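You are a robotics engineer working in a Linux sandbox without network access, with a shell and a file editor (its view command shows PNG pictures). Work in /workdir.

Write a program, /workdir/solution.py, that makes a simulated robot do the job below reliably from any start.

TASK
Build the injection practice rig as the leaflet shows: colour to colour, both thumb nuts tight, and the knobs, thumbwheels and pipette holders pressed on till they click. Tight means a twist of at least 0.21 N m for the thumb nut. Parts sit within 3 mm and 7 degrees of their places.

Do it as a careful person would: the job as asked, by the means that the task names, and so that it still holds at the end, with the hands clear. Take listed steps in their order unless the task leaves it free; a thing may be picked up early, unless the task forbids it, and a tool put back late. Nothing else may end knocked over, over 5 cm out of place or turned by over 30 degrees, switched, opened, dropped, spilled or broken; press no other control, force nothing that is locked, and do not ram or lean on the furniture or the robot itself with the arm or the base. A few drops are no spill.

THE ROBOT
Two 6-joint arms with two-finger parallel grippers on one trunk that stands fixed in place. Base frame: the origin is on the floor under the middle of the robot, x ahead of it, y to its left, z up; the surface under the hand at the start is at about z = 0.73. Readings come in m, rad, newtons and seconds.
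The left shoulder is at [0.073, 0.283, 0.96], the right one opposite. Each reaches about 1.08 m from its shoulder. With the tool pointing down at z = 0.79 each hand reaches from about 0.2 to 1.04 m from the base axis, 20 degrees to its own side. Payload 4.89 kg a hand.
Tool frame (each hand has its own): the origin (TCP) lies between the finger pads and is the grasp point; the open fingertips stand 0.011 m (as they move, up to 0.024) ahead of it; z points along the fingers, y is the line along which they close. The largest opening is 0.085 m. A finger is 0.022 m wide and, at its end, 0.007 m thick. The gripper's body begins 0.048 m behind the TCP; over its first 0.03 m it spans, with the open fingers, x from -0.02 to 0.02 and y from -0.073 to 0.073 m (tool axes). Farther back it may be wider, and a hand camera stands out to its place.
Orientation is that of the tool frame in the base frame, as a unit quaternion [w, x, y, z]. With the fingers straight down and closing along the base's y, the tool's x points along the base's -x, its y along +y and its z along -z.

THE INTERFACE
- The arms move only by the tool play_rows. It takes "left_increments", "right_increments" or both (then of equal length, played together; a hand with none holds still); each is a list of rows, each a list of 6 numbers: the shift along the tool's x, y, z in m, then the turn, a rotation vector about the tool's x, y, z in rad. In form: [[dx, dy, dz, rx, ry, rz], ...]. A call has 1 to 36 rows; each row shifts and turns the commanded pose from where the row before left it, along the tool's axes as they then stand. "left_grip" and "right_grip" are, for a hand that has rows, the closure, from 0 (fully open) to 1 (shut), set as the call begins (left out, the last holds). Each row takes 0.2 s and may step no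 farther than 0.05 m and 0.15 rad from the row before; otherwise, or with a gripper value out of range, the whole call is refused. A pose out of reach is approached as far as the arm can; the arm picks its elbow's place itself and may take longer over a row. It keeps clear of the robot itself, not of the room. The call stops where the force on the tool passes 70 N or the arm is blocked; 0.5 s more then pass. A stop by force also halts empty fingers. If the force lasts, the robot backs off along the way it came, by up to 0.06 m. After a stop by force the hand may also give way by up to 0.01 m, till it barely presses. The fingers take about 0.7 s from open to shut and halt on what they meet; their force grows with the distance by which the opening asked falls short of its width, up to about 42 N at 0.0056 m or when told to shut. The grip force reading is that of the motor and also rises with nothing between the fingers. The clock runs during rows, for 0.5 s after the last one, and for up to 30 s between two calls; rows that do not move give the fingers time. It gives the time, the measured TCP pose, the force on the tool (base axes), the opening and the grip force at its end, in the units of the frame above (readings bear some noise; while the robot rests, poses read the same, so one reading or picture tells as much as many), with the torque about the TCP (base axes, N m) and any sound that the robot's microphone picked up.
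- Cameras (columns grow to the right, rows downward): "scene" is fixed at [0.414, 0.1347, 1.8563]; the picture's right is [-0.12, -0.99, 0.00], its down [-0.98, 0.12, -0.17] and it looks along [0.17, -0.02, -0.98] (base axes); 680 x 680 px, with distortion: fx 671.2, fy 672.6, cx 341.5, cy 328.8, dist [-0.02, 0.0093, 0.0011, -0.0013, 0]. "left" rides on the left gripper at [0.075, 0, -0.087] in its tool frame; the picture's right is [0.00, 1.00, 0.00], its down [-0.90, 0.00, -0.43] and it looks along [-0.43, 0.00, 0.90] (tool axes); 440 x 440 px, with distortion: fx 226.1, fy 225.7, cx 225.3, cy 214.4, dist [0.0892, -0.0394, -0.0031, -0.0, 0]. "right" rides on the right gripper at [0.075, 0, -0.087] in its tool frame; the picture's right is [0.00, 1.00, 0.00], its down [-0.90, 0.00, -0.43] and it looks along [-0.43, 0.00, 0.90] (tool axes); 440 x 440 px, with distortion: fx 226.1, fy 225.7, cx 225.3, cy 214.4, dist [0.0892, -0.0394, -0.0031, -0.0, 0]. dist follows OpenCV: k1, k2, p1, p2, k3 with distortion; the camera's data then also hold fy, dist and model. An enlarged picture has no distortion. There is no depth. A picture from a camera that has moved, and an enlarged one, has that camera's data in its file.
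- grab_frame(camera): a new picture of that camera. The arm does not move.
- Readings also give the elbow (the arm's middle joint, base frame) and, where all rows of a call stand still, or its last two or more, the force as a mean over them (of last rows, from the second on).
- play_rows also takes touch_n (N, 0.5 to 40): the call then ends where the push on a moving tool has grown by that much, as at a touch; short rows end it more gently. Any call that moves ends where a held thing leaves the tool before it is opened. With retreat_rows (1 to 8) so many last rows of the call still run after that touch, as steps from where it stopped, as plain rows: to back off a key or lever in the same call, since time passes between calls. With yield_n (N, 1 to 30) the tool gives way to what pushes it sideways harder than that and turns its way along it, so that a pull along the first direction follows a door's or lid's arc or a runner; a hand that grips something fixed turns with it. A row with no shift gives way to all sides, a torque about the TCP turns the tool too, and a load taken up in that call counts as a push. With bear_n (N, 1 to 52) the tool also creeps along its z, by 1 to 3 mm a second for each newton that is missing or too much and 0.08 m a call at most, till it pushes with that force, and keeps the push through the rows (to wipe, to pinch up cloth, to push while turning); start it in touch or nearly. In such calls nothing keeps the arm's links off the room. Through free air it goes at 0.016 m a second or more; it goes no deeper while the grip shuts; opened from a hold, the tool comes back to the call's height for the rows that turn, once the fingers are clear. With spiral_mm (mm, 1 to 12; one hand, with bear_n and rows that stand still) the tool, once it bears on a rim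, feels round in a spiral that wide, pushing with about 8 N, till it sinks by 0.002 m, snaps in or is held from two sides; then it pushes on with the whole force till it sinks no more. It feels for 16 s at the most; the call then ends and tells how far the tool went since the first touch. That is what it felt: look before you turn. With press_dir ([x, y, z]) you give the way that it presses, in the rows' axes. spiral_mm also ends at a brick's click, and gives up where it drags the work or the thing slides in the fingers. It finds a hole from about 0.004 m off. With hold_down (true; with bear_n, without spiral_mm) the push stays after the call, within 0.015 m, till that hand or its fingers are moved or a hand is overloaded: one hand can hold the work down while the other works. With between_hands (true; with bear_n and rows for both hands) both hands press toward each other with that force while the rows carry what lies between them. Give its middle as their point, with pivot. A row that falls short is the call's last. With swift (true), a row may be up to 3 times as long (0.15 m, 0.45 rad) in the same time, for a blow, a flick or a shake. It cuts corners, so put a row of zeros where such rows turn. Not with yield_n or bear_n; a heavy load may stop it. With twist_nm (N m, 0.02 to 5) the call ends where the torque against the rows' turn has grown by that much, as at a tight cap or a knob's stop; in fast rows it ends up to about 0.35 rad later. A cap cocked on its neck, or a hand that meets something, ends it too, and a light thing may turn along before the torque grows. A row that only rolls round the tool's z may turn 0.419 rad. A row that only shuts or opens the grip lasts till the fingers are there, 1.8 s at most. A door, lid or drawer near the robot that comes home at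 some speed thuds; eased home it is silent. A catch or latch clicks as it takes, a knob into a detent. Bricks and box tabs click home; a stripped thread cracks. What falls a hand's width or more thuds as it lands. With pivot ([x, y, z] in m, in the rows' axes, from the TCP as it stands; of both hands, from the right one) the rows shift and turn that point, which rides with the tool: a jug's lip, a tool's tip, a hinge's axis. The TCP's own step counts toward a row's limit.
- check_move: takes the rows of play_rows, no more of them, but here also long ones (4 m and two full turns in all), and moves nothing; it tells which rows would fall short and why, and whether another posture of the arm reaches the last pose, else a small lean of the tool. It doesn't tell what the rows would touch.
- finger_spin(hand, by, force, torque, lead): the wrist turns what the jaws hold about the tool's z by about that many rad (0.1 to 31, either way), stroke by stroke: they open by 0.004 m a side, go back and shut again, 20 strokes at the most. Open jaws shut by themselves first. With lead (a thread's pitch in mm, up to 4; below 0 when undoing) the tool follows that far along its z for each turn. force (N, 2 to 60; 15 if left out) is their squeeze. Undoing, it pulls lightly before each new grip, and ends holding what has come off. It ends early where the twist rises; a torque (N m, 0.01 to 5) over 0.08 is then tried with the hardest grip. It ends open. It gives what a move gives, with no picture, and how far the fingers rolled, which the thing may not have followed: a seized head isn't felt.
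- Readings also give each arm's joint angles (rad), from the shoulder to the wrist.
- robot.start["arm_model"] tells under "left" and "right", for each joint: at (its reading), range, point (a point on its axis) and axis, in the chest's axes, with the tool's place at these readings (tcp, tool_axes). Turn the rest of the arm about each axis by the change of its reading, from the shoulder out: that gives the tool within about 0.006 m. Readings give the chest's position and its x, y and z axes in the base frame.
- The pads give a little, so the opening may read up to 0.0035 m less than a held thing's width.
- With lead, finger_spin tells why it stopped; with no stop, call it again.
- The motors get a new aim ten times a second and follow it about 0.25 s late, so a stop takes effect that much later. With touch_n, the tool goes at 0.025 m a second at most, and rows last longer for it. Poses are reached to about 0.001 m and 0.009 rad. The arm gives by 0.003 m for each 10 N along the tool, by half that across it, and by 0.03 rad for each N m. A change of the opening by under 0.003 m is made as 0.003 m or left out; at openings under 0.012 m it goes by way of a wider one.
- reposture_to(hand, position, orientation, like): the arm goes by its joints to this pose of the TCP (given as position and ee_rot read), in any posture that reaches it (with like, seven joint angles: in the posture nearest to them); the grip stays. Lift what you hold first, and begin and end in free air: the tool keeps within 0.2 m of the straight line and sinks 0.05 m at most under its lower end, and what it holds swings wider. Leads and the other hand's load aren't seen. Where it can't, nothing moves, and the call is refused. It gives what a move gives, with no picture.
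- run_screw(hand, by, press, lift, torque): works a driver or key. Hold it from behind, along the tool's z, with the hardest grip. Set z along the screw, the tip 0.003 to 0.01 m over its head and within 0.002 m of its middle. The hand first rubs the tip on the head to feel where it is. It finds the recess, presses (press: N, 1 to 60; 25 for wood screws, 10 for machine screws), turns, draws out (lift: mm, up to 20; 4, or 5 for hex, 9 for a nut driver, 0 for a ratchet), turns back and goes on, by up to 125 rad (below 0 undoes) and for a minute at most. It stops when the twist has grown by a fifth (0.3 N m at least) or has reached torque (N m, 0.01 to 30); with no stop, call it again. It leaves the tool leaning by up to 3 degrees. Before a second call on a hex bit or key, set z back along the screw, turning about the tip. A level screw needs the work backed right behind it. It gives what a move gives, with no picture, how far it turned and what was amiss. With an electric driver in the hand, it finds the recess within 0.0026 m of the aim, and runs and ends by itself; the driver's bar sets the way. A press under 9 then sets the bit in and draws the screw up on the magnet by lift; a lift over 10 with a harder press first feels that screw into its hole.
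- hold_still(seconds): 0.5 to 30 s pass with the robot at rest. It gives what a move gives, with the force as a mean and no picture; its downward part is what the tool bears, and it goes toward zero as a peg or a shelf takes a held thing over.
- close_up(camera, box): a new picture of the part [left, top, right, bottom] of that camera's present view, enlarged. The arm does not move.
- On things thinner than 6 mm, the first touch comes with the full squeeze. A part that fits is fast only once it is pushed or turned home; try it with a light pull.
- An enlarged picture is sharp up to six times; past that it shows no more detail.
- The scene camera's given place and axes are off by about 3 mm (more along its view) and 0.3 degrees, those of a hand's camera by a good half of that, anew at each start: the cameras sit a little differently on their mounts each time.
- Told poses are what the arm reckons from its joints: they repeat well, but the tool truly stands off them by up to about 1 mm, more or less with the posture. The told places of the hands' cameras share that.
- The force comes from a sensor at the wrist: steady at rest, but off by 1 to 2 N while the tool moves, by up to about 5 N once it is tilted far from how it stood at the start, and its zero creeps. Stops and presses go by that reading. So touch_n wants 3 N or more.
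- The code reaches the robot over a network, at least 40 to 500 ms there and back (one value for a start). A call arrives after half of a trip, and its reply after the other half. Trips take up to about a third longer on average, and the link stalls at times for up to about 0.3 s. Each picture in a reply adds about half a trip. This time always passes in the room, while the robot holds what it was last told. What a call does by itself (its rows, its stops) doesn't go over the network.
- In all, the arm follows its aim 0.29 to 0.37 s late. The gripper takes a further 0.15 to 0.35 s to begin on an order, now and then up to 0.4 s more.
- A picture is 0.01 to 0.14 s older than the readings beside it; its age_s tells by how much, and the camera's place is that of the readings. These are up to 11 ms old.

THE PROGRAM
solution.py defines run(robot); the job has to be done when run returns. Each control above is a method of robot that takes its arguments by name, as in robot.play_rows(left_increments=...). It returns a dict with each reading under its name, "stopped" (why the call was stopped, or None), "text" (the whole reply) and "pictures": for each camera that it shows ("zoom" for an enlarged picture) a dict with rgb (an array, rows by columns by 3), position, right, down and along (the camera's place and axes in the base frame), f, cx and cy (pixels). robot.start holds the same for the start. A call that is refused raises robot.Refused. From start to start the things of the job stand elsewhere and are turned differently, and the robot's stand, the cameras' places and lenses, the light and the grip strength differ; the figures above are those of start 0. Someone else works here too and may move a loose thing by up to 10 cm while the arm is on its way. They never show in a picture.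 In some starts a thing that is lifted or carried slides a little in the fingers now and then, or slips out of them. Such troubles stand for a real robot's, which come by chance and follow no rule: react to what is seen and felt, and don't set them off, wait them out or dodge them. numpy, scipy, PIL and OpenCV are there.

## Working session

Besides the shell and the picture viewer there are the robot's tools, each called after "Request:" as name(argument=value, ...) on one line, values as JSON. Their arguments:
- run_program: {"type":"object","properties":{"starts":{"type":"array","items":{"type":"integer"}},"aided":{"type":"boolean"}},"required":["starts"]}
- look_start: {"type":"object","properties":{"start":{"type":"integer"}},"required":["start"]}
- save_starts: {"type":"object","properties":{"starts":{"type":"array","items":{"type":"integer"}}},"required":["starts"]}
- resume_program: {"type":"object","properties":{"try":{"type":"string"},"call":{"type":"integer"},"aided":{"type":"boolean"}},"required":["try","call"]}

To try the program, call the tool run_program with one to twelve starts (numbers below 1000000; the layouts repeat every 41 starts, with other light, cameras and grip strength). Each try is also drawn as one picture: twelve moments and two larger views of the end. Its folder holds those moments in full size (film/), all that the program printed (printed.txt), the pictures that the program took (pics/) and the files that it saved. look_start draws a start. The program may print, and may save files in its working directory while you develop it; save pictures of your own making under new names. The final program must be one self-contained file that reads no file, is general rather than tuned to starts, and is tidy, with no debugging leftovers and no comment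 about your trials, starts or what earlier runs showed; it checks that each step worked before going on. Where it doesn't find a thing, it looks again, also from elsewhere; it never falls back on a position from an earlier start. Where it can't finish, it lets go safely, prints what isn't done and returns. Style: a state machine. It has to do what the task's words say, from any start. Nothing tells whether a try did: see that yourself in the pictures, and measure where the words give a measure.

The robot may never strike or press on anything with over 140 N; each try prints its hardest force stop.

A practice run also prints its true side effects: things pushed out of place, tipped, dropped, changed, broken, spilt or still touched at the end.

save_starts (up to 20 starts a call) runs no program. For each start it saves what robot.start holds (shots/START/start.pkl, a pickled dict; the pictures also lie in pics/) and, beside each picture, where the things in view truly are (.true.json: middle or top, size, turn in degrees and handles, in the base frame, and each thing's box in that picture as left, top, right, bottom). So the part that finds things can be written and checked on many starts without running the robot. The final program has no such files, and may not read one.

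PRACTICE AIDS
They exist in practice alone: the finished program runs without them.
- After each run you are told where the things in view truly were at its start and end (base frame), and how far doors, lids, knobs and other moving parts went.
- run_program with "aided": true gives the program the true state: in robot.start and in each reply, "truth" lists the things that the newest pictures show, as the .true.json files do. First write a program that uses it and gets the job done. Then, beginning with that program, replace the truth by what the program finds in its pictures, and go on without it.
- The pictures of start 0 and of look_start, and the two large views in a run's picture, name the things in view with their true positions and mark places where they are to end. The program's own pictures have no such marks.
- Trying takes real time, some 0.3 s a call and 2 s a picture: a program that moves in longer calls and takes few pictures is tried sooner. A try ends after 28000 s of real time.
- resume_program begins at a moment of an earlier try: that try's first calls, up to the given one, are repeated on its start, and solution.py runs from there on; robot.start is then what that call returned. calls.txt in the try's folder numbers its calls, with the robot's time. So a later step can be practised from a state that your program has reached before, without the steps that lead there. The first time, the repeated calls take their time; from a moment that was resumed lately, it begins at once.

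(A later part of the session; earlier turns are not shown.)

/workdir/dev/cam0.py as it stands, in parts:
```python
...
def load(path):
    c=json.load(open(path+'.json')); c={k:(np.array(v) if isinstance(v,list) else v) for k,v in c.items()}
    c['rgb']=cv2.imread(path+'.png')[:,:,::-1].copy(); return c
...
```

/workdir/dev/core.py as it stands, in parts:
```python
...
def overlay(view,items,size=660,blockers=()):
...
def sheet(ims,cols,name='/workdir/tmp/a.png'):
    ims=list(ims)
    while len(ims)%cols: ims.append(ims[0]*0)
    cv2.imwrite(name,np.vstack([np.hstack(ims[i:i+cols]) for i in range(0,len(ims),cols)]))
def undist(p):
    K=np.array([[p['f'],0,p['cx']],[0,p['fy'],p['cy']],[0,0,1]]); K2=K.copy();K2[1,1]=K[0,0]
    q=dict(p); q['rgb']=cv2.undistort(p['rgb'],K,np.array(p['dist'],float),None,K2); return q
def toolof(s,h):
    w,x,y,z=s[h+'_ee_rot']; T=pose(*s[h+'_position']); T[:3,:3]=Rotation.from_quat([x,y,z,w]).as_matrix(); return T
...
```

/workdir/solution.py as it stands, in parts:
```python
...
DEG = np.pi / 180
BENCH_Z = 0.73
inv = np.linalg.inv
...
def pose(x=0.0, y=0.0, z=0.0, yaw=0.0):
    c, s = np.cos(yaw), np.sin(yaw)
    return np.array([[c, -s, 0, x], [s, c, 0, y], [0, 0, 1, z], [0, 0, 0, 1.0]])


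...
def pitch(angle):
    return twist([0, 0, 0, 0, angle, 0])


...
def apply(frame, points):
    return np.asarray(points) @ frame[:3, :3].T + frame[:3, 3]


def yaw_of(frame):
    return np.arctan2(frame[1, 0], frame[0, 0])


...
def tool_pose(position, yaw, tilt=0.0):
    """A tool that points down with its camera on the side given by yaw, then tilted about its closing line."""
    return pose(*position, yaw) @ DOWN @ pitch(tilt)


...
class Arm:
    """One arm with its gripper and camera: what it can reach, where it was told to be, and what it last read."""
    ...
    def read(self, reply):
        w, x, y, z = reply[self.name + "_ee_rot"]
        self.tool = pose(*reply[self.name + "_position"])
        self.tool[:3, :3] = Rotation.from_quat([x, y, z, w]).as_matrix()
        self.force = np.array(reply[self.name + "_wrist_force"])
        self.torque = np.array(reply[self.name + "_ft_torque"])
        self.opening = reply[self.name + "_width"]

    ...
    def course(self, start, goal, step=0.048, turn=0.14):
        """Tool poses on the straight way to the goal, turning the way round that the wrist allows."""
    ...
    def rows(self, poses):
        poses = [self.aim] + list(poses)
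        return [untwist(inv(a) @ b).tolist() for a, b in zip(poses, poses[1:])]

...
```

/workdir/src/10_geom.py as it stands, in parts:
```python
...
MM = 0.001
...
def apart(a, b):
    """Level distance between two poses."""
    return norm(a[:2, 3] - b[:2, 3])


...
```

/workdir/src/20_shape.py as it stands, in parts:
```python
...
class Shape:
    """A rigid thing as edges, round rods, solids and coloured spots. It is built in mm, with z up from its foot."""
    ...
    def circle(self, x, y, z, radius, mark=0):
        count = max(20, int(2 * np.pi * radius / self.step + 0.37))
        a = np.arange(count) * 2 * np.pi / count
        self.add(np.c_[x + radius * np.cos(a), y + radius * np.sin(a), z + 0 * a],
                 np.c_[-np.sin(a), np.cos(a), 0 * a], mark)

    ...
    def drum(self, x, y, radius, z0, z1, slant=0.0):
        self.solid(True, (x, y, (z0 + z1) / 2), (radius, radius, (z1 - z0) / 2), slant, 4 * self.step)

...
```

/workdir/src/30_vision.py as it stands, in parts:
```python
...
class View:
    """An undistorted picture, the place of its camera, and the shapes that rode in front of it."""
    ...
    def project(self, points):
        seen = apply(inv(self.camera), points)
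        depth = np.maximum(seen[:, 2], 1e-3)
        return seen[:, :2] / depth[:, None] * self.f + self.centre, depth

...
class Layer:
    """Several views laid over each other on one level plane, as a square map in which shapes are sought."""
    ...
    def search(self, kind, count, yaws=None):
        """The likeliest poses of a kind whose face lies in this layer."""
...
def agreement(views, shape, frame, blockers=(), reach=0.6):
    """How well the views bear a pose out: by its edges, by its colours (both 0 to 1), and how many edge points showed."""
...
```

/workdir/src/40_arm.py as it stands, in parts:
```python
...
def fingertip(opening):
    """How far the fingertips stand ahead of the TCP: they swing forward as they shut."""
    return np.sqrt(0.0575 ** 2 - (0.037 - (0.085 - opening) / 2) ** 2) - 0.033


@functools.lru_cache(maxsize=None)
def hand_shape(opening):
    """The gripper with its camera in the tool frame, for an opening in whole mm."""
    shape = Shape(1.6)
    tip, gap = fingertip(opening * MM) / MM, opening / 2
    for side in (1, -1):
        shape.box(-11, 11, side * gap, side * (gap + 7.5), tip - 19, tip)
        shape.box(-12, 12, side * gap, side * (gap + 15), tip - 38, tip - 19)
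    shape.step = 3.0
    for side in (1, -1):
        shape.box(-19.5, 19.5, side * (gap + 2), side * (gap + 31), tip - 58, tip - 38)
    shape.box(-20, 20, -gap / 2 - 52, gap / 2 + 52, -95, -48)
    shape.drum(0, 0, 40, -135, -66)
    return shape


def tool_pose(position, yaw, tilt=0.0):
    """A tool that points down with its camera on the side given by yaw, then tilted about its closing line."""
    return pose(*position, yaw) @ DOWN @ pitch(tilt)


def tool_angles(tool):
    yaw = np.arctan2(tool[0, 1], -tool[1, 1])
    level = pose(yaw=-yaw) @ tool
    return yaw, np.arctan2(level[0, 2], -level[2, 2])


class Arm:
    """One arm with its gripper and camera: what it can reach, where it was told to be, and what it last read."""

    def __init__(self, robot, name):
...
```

View /workdir/tmp/a.png

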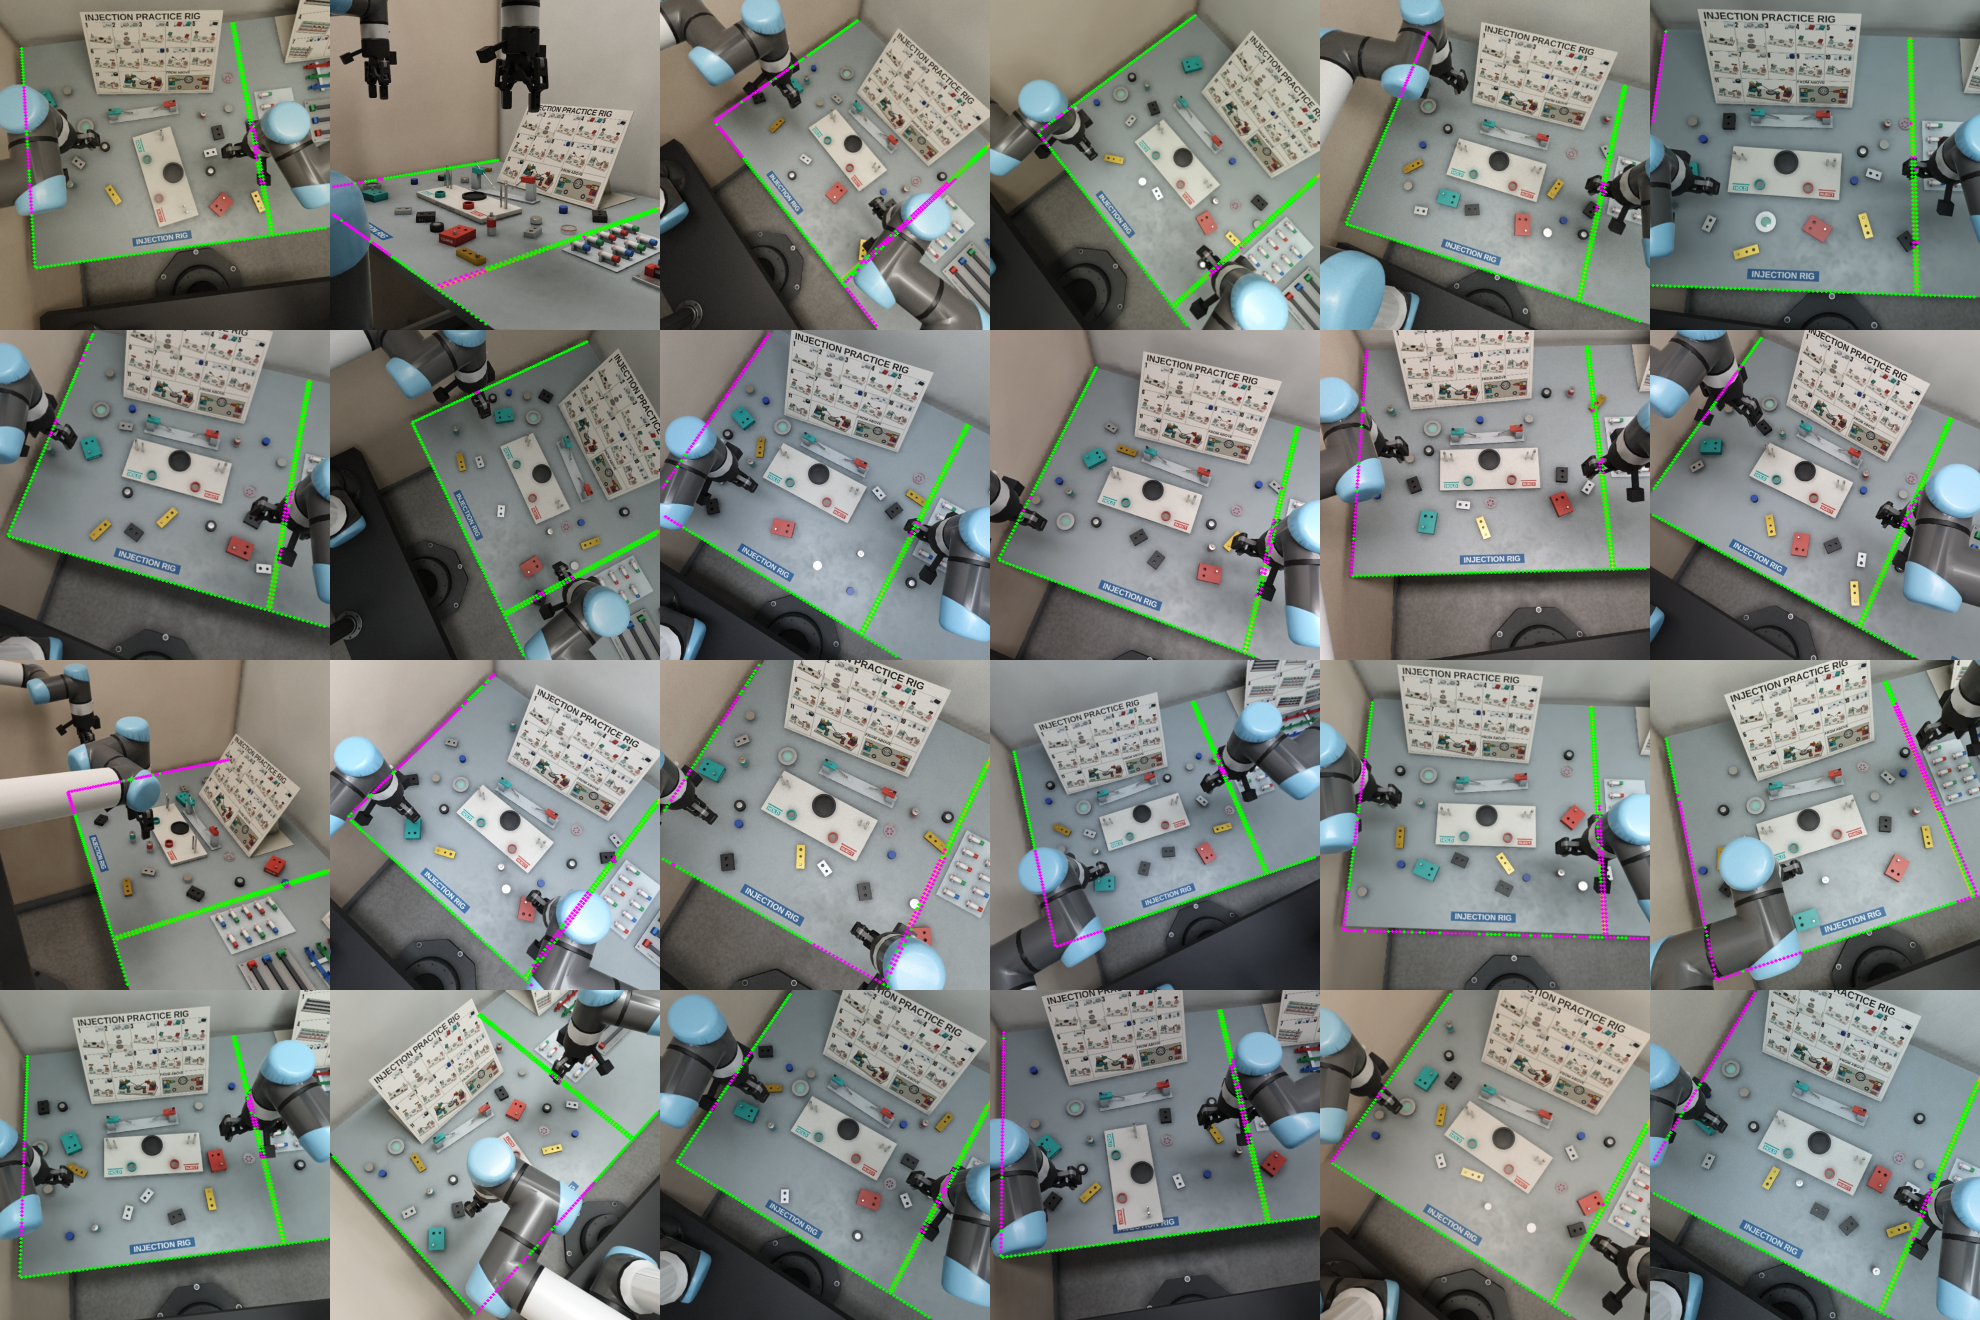

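```bash
cd /workdir && cat > dev/x_wall.py <<'E'
import pickle
def run(robot):
    L,R=Arm(robot,'left'),Arm(robot,'right'); log=[]
    def go(a,g,**k):
        r=robot.play_rows(**{a.name+'_increments':a.rows(a.course(a.aim,g))+[[0]*6]},**k); L.read(r);R.read(r); a.aim=g
        if r['stopped']: L.aim=L.tool;R.aim=R.tool
        return r
    def zoom(c,b): return robot.close_up(camera=c,box=b)['pictures']['zoom']
    views=[View(zoom('scene',[0,0,680,680]))]+[View(zoom(a.name,[0,0,440,440]),None,[(hand_shape(85),a.tool)]) for a in (L,R)]
    fr=Layer(views,(0.55,0.15,BENCH_Z),0.8,BENCH.cell).search(BENCH,1,np.arange(-20,20,0.7)*DEG)[0][0]
    fr=fit(views,BENCH.shape,fr,(10,10,0.1,0.01,0.01,1),(10,6,4,4))
    go(R,tool_pose([0.55,-0.25,1.1],np.pi))
    y=yaw_of(fr)+np.pi/2
    go(L,tool_pose(apply(fr,[0.35,0.5,0.35]),y,0),left_grip=1)
    g=tool_pose(apply(fr,[0.35,0.74,0.25]),y,0)@pitch(0)
    for t in (1.2,-1.2):
        g=tool_pose(apply(fr,[0.35,0.74,0.25]),y,t)
        if apply(inv(fr),g[:3,3]+g[:3,2])[1]>1: break
    go(L,g)
    r=go(L,pose(*(fr[:3,1]*0.12))@g,touch_n=4)
    print('tilt',t,r['stopped'],'tip',apply(inv(fr)@L.tool,[[0.011,0,0.0245],[-0.011,0,0.0245]]).round(4),L.force)
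    go(L,g)
    if abs(robot.start['left_position'][0]-0.6017)<1e-3:
        print(r['text'])
        go(L,tool_pose([0.55,0.2,1.1],np.pi/2,0),left_grip=0)
        go(L,tool_pose([0.55,0.2,1.06],-np.pi/2,0))
        go(L,tool_pose([0.55,0.2,1.08],-np.pi/2,np.sign(t)*1.9))
        for yaw,grip in ((180,0),(90,0),(90,0.7)):
            go(R,tool_pose([0.55,-0.25,1.1],yaw*DEG),right_grip=grip); go(R,R.aim)
            pts=apply(R.tool,list(itertools.product((-.12,.12),(-.1,.1),(-.2,.04))))
            uv=View(zoom('left',[0,0,440,440])).project(pts)[0]; lo=np.clip(uv.min(0),0,440); s=min((np.clip(uv.max(0),0,440)-lo).max(),*(440-lo))
            log.append(dict(pic=zoom('left',[int(lo[0]),int(lo[1]),int(lo[0]+s),int(lo[1]+s)]),tool=R.tool,w=R.opening))
        pickle.dump(log,open('log.pkl','wb'))
E
cat src/*.py dev/x_wall.py > solution.py
```

```text
(no output)
```

Request:
run_program(starts=[0,12,17], aided=true)

```text
start 0: the program ran to its end; ended at 43 s after 23 calls; force stops 0; side effects: none; picture: runs/008_start0/film.png
truly, at the start (base frame, m): injection rig base middle [0.556, 0.124, 0.776], turned -170.0 degrees; riser block middle [0.636, 0.416, 0.737], turned -133.0 degrees; teal coarse drive middle [0.876, 0.516, 0.745], turned 113.0 degrees; fine drive middle [0.637, 0.528, 0.739], turned 169.0 degrees; gold holder arm middle [0.511, 0.306, 0.74], turned -152.0 degrees; teal injector barrel middle [0.56, 0.442, 0.757], turned -168.0 degrees; riser block middle [0.617, -0.043, 0.737], turned -84.0 degrees; red coarse drive middle [0.436, -0.054, 0.745], turned 40.0 degrees; fine drive middle [0.686, -0.08, 0.739], turned 6.0 degrees; gold holder arm middle [0.43, -0.181, 0.74], turned -164.0 degrees; red injector barrel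 middle [0.754, -0.034, 0.757], turned 33.0 degrees; round stage insert middle [0.761, 0.382, 0.737], turned -70.0 degrees; practice dish middle [0.886, -0.147, 0.736], turned 93.0 degrees; thumb nut middle [0.903, 0.437, 0.738], turned 42.0 degrees; blue drive knob middle [0.575, 0.545, 0.739], turned 71.0 degrees; black injector thumbwheel middle [0.682, 0.321, 0.738], turned 147.0 degrees
truly, at the end (base frame, m): injection rig base middle [0.556, 0.124, 0.776], turned -170.0 degrees; riser block middle [0.636, 0.416, 0.737], turned -133.0 degrees; teal coarse drive middle [0.876, 0.516, 0.745], turned 113.0 degrees; fine drive middle [0.637, 0.528, 0.739], turned 169.0 degrees; gold holder arm middle [0.511, 0.306, 0.74], turned -152.0 degrees; teal injector barrel middle [0.56, 0.442, 0.757], turned -168.0 degrees; riser block middle [0.617, -0.043, 0.737], turned -84.0 degrees; red coarse drive middle [0.436, -0.054, 0.745], turned 40.0 degrees; fine drive middle [0.686, -0.08, 0.739], turned 6.0 degrees; gold holder arm middle [0.43, -0.181, 0.74], turned -164.0 degrees; red injector barrel middle [0.754, -0.034, 0.757], turned 33.0 degrees; round stage insert middle [0.761, 0.382, 0.737], turned -70.0 degrees; practice dish middle [0.886, -0.147, 0.736], turned 93.0 degrees; thumb nut middle [0.903, 0.437, 0.738], turned 42.0 degrees; blue drive knob middle [0.575, 0.545, 0.739], turned 71.0 degrees; black injector thumbwheel middle [0.682, 0.321, 0.738], turned 147.0 degrees
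tilt 1.2 stopped in row 2 (left hand): the force on the tool changed by as much as was asked; the commanded pose now lies on the row's line, as far along as the tool got tip [[0.3492 0.8334 0.2508]
 [0.3491 0.8254 0.2303]] [ 0.9 -5.3  1.2]
t: 14.4
left_position: [0.6504, 0.5967, 0.9796]
left_ee_rot: [-0.403, 0.58, 0.588, 0.395]
left_wrist_force: [0.9, -5.3, 1.2]
left_ft_torque: [0.09, 0.05, 0.14]
left_width: 0.0
left_gripper_force: 33.5
left_joint angles: [-0.145, 0.543, 0.0, 1.852, 2.71, 2.749, -1.913]
left_elbow: [0.2781, 0.4451, 1.324]
right_position: [0.5497, -0.2497, 1.0998]
right_ee_rot: [0.0, -0.001, 1.0, 0.0]
right_wrist_force: [-0.2, 0.7, -0.6]
right_ft_torque: [-0.1, -0.03, -0.01]
right_width: 0.0853
right_gripper_force: 0.0
right_joint angles: [0.073, 0.026, 0.0, 1.655, 1.681, 1.571, 0.072]
right_elbow: [0.0708, -0.412, 1.3849]
left joints allow a turn about the tool's z of: [1.047, -4.887]
chest position: [0.0002, 0.0, 0.9601]
chest axes: [[1.0, 0.0, 0.0], [0.0, 1.0, 0.0], [0.0, 0.0, 1.0]]
stopped in row 2 (left hand): the force on the tool changed by as much as was asked; the commanded pose now lies on the row's line, as far along as the tool got

start 12: the program ran to its end; ended at 13 s after 8 calls; force stops 0; side effects: none; picture: runs/008_start12/film.png
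truly, at the start (base frame, m): injection rig base middle [0.766, 0.056, 0.776], turned -97.0 degrees; riser block middle [0.95, 0.288, 0.737], turned 79.0 degrees; teal coarse drive middle [0.911, 0.214, 0.745], turned 4.0 degrees; fine drive middle [0.549, 0.25, 0.739], turned 39.0 degrees; gold holder arm middle [0.644, 0.425, 0.74], turned 152.0 degrees; teal injector barrel middle [0.613, 0.085, 0.757], turned -81.0 degrees; riser block middle [0.596, -0.089, 0.737], turned -41.0 degrees; red coarse drive middle [0.993, -0.267, 0.745], turned -63.0 degrees; fine drive middle [0.688, -0.244, 0.739], turned -61.0 degrees; gold holder arm middle [0.505, -0.115, 0.74], turned 74.0 degrees; red injector barrel middle [0.646, 0.007, 0.757], turned 103.0 degrees; round stage insert middle [1.08, 0.294, 0.737], turned -80.0 degrees; practice dish middle [0.883, -0.152, 0.736], turned -84.0 degrees; thumb nut middle [0.69, 0.325, 0.738], turned 74.0 degrees; blue drive knob middle [0.806, 0.292, 0.739], turned 23.0 degrees; black injector thumbwheel middle [0.75, 0.284, 0.738], turned 76.0 degrees
truly, at the end (base frame, m): injection rig base middle [0.766, 0.056, 0.776], turned -97.0 degrees; riser block middle [0.95, 0.288, 0.737], turned 79.0 degrees; teal coarse drive middle [0.911, 0.214, 0.745], turned 4.0 degrees; fine drive middle [0.549, 0.25, 0.739], turned 39.0 degrees; gold holder arm middle [0.644, 0.425, 0.74], turned 152.0 degrees; teal injector barrel middle [0.613, 0.085, 0.757], turned -81.0 degrees; riser block middle [0.596, -0.089, 0.737], turned -41.0 degrees; red coarse drive middle [0.993, -0.267, 0.745], turned -63.0 degrees; fine drive middle [0.688, -0.244, 0.739], turned -61.0 degrees; gold holder arm middle [0.505, -0.115, 0.74], turned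 74.0 degrees; red injector barrel middle [0.646, 0.007, 0.757], turned 103.0 degrees; round stage insert middle [1.08, 0.294, 0.737], turned -80.0 degrees; practice dish middle [0.883, -0.152, 0.736], turned -84.0 degrees; thumb nut middle [0.69, 0.325, 0.738], turned 74.0 degrees; blue drive knob middle [0.806, 0.292, 0.739], turned 23.0 degrees; black injector thumbwheel middle [0.75, 0.284, 0.738], turned 76.0 degrees
tilt 1.2 stopped in row 2 (left hand): the force on the tool changed by as much as was asked; the commanded pose now lies on the row's line, as far along as the tool got tip [[0.3492 0.8218 0.2506]
 [0.3493 0.8138 0.2301]] [-1.3  1.2  0.3]

start 17: the program ran to its end; ended at 14 s after 8 calls; force stops 0; side effects: none; picture: runs/008_start17/film.png
truly, at the start (base frame, m): injection rig base middle [0.632, 0.133, 0.776], turned -91.0 degrees; riser block middle [0.659, 0.347, 0.737], turned -50.0 degrees; teal coarse drive middle [0.379, 0.235, 0.745], turned -1.0 degrees; fine drive middle [0.545, 0.427, 0.739], turned -55.0 degrees; gold holder arm middle [0.636, 0.425, 0.74], turned -17.0 degrees; teal injector barrel middle [0.468, 0.147, 0.757], turned 127.0 degrees; riser block middle [0.718, -0.161, 0.737], turned -154.0 degrees; red coarse drive middle [0.433, -0.073, 0.745], turned 41.0 degrees; fine drive middle [0.573, -0.093, 0.739], turned -23.0 degrees; gold holder arm middle [0.492, -0.202, 0.74], turned -13.0 degrees; red injector barrel middle [0.578, -0.195, 0.757], turned -172.0 degrees; round stage insert middle [0.765, 0.278, 0.737], turned -92.0 degrees; practice dish middle [0.782, -0.098, 0.736], turned -52.0 degrees; thumb nut middle [0.905, 0.313, 0.738], turned -151.0 degrees; blue drive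 knob middle [0.618, 0.487, 0.739], turned -153.0 degrees; black injector thumbwheel middle [0.785, 0.379, 0.738], turned 21.0 degrees
truly, at the end (base frame, m): injection rig base middle [0.632, 0.133, 0.776], turned -91.0 degrees; riser block middle [0.659, 0.347, 0.737], turned -50.0 degrees; teal coarse drive middle [0.379, 0.235, 0.745], turned -1.0 degrees; fine drive middle [0.545, 0.427, 0.739], turned -55.0 degrees; gold holder arm middle [0.636, 0.425, 0.74], turned -17.0 degrees; teal injector barrel middle [0.468, 0.147, 0.757], turned 127.0 degrees; riser block middle [0.718, -0.161, 0.737], turned -154.0 degrees; red coarse drive middle [0.433, -0.073, 0.745], turned 41.0 degrees; fine drive middle [0.573, -0.093, 0.739], turned -23.0 degrees; gold holder arm middle [0.492, -0.202, 0.74], turned -13.0 degrees; red injector barrel middle [0.578, -0.195, 0.757], turned -172.0 degrees; round stage insert middle [0.765, 0.278, 0.737], turned -92.0 degrees; practice dish middle [0.782, -0.098, 0.736], turned -52.0 degrees; thumb nut middle [0.905, 0.313, 0.738], turned -151.0 degrees; blue drive knob middle [0.618, 0.487, 0.739], turned -153.0 degrees; black injector thumbwheel middle [0.785, 0.379, 0.738], turned 21.0 degrees
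tilt 1.2 stopped in row 2 (left hand): the force on the tool changed by as much as was asked; the commanded pose now lies on the row's line, as far along as the tool got tip [[0.3496 0.8264 0.2516]
 [0.3496 0.8184 0.2311]] [-0.4 -5.1 -0.5]
```

```bash
cd /workdir && cat > dev/t_hand.py <<'E'
exec(open('/workdir/dev/core.py').read())
log=pickle.load(open('/workdir/runs/008_start0/log.pkl','rb')); ims=[]
for l in log:
    v=View(l['pic']); im=cv2.resize((np.clip(v.image/255,0,1)**0.5*255).astype(np.uint8)[:,:,::-1],(660,660),interpolation=cv2.INTER_CUBIC)
    for r,inw,h in hand_shape(round(l['w']*1000)).solids:
        c=np.array(list(itertools.product((-1,1),repeat=3)))*h
        if r: c=np.array([(h[0]*np.cos(a),h[0]*np.sin(a),z) for z in (-h[2],h[2]) for a in np.arange(16)*np.pi/8])
        uv=v.project(apply(l['tool']@inv(inw),c))[0]*1.5
        cv2.polylines(im,[cv2.convexHull(uv.astype(np.int32))],True,(0,255,0),1)
    if not ims:
        for x in range(0,130,20):
            for z in range(-140,-30,20):
                uv=v.project(apply(l['tool'],[[x*MM,0,z*MM]]))[0][0]*1.5; cv2.circle(im,tuple(uv.astype(int).tolist()),2,(0,0,255),-1)
    ims.append(im)
sheet(ims,3)
E
python dev/t_hand.py
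```

```text
(no output)
```

View /workdir/tmp/a.png

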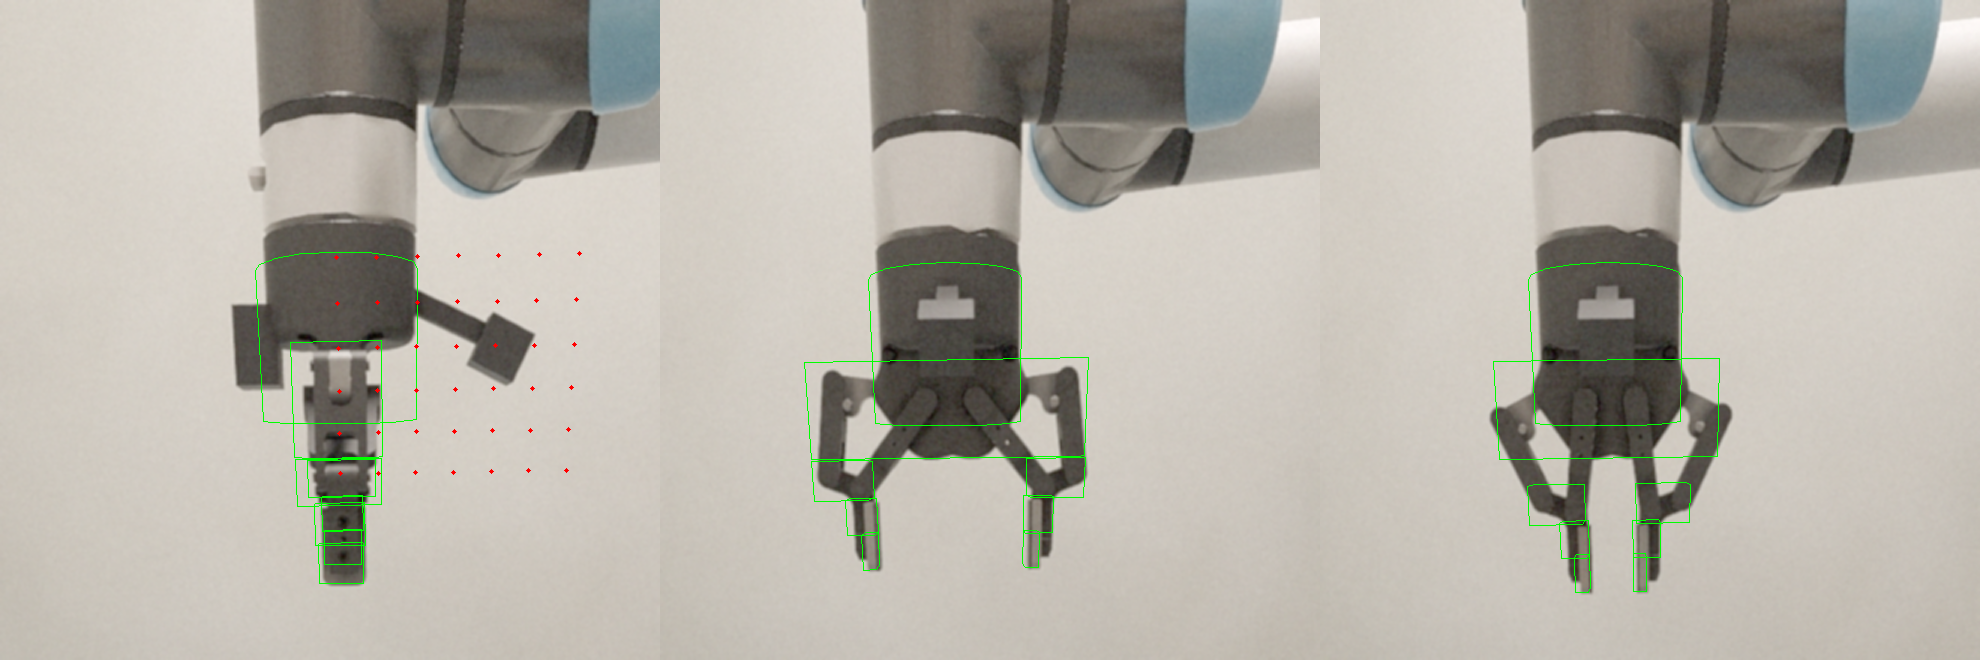

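```bash
cd /workdir && python - <<'E'
s=open('/workdir/src/40_arm.py').read()
a=s.index('@functools'); b=s.index('def tool_pose(')
s=s[:a]+'''@functools.lru_cache(maxsize=None)
def hand_shape(opening):
    """The gripper in the tool frame, for an opening in whole mm."""
    shape = Shape(1.6)
    tip, gap = fingertip(opening * MM) / MM, opening / 2
    for side in (1, -1):
        shape.box(-11, 11, side * gap, side * (gap + 7.5), tip - 7, tip)
        shape.box(-11, 11, side * gap, side * (gap + 13.5), tip - 38, tip - 6)
    shape.step = 3.0
    for side in (1, -1):
        shape.box(-19.5, 19.5, side * (gap - 1), side * (gap + 29), tip - 58, tip - 39)
    shape.box(-20, 20, -72, 72, -97, -48)
    shape.step = 5.0
    shape.drum(0, 0, 39, -200, -97)
    return shape


def camera_shape():
    """The camera, its bracket and the box opposite, in the tool frame."""
    shape = Shape(3.0)
    shape.box(69, 95, -16, 16, -112, -86, -25 * DEG)
    shape.box(38, 74, -7, 7, -118, -108, -25 * DEG)
    shape.box(-51, -28, -15, 15, -119, -81)
    return shape


CAMERA = camera_shape()


'''+s[b:]
open('/workdir/src/40_arm.py','w').write(s)
E
cat > dev/t_leaf.py <<'E'
exec(open('/workdir/dev/core.py').read())
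ims=[];B=pickle.load(open('/workdir/tmp/bench.pkl','rb'));LF={}
for n in range(26):
    s=pickle.load(open(f'/workdir/shots/{n}/start.pkl','rb')); t0=time.time()
    views=[View(undist(s['pictures']['scene']))]+[View(undist(s['pictures'][h]),None,[(hand_shape(85),toolof(s,h))]) for h in ('left','right')]
    out=[]
    for fr,sc in Layer(views,apply(B[n],[0.58,0.37,0.002]),0.13,LEAFLET.cell).search(LEAFLET,12,yaw_of(B[n])+np.arange(-15,15,0.7)*DEG):
        fr=fit(views,LEAFLET.shape,fr,(5,20,0.1,0.01,0.01,1),(20,12,6,4,4))
        out.append((sc,agreement(views,LEAFLET.shape,fr,reach=4),fr))
    out.sort(key=lambda o:-o[1][0]); fr=out[0][2]; LF[n]=fr; b=inv(B[n])@fr
    print(n,[(round(float(o[0]),2),round(float(o[1][0]),2),round(apart(o[2],fr)*1000)) for o in out[:4]],b[:2,3].round(3),round(yaw_of(b)/DEG,1),round(time.time()-t0,1))
    ims.append(overlay(views[0],[(LEAFLET.shape,fr)],330))
sheet(ims[:24],6); pickle.dump(LF,open('/workdir/tmp/leaf.pkl','wb'))
E
python dev/t_leaf.py
```

```text
0 [(0.58, 0.88, 0), (0.58, 0.68, 17), (0.58, 0.55, 38), (0.58, 0.54, 85)] [0.551 0.329] -6.8 0.6
1 [(0.41, 0.84, 0), (0.46, 0.79, 34), (0.46, 0.7, 24), (0.46, 0.55, 27)] [0.588 0.326] 2.6 0.6
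2 [(0.58, 0.78, 0), (0.52, 0.49, 164), (0.58, 0.48, 17), (0.58, 0.48, 87)] [0.533 0.307] -0.5 0.5
3 [(0.61, 0.92, 0), (0.61, 0.63, 18), (0.46, 0.6, 88), (0.61, 0.58, 87)] [0.575 0.316] -3.1 0.5
4 [(0.55, 0.7, 0), (0.46, 0.56, 165), (0.47, 0.45, 71), (0.56, 0.45, 43)] [0.556 0.321] 2.9 0.6
5 [(0.55, 0.77, 0), (0.54, 0.61, 10), (0.56, 0.53, 72), (0.56, 0.47, 123)] [0.546 0.398] 0.0 0.6
6 [(0.59, 0.8, 0), (0.49, 0.64, 21), (0.59, 0.55, 28), (0.53, 0.51, 80)] [0.559 0.398] 1.1 0.5
7 [(0.59, 0.95, 0), (0.59, 0.69, 7), (0.41, 0.62, 87), (0.59, 0.6, 81)] [0.539 0.394] -2.4 0.4
8 [(0.53, 0.84, 0), (0.53, 0.61, 16), (0.5, 0.56, 86), (0.5, 0.52, 82)] [0.541 0.375] 10.3 0.5
9 [(0.53, 0.57, 0), (0.53, 0.53, 79), (0.53, 0.53, 30), (0.58, 0.51, 139)] [0.57  0.354] 3.9 0.5
10 [(0.54, 0.84, 0), (0.6, 0.69, 8), (0.6, 0.58, 65), (0.6, 0.58, 92)] [0.571 0.425] 4.5 0.6
11 [(0.58, 0.94, 0), (0.61, 0.68, 16), (0.61, 0.64, 16), (0.61, 0.6, 88)] [0.546 0.348] -5.0 0.5
12 [(0.61, 0.88, 0), (0.6, 0.77, 13), (0.6, 0.64, 78), (0.6, 0.63, 30)] [0.535 0.363] 1.3 0.4
13 [(0.59, 0.87, 0), (0.58, 0.87, 0), (0.53, 0.72, 90), (0.53, 0.67, 88)] [0.555 0.303] 7.0 0.5
14 [(0.55, 0.83, 0), (0.48, 0.7, 85), (0.55, 0.56, 25), (0.48, 0.53, 114)] [0.549 0.408] 5.0 0.5
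15 [(0.52, 0.85, 0), (0.52, 0.62, 16), (0.52, 0.52, 91), (0.51, 0.51, 77)] [0.531 0.42 ] -0.8 0.5
16 [(0.55, 0.85, 0), (0.54, 0.57, 16), (0.55, 0.46, 71), (0.56, 0.45, 96)] [0.58 0.44] -4.1 0.6
17 [(0.58, 0.8, 0), (0.58, 0.54, 35), (0.54, 0.5, 63), (0.58, 0.49, 37)] [0.563 0.327] 3.9 0.6
18 [(0.54, 0.82, 0), (0.54, 0.49, 28), (0.54, 0.48, 94), (0.47, 0.47, 96)] [0.553 0.354] -0.5 0.6
19 [(0.59, 0.75, 0), (0.6, 0.61, 13), (0.51, 0.58, 94), (0.6, 0.57, 83)] [0.53  0.339] -0.1 0.6
20 [(0.6, 0.82, 0), (0.6, 0.58, 15), (0.6, 0.54, 42), (0.6, 0.53, 85)] [0.566 0.368] -1.1 0.5
21 [(0.55, 0.83, 0), (0.46, 0.76, 102), (0.52, 0.63, 17), (0.46, 0.56, 128)] [0.565 0.365] 5.9 0.5
22 [(0.59, 0.77, 0), (0.54, 0.53, 86), (0.59, 0.52, 16), (0.59, 0.45, 42)] [0.558 0.366] 4.9 0.5
23 [(0.53, 0.88, 0), (0.53, 0.56, 88), (0.53, 0.52, 60), (0.53, 0.47, 101)] [0.56  0.464] 2.0 0.5
24 [(0.59, 0.85, 0), (0.55, 0.55, 88), (0.59, 0.53, 30), (0.59, 0.48, 69)] [0.539 0.378] -2.7 0.5
25 [(0.43, 0.82, 0), (0.39, 0.58, 30), (0.45, 0.57, 16), (0.42, 0.49, 82)] [0.539 0.383] -0.5 0.5
```

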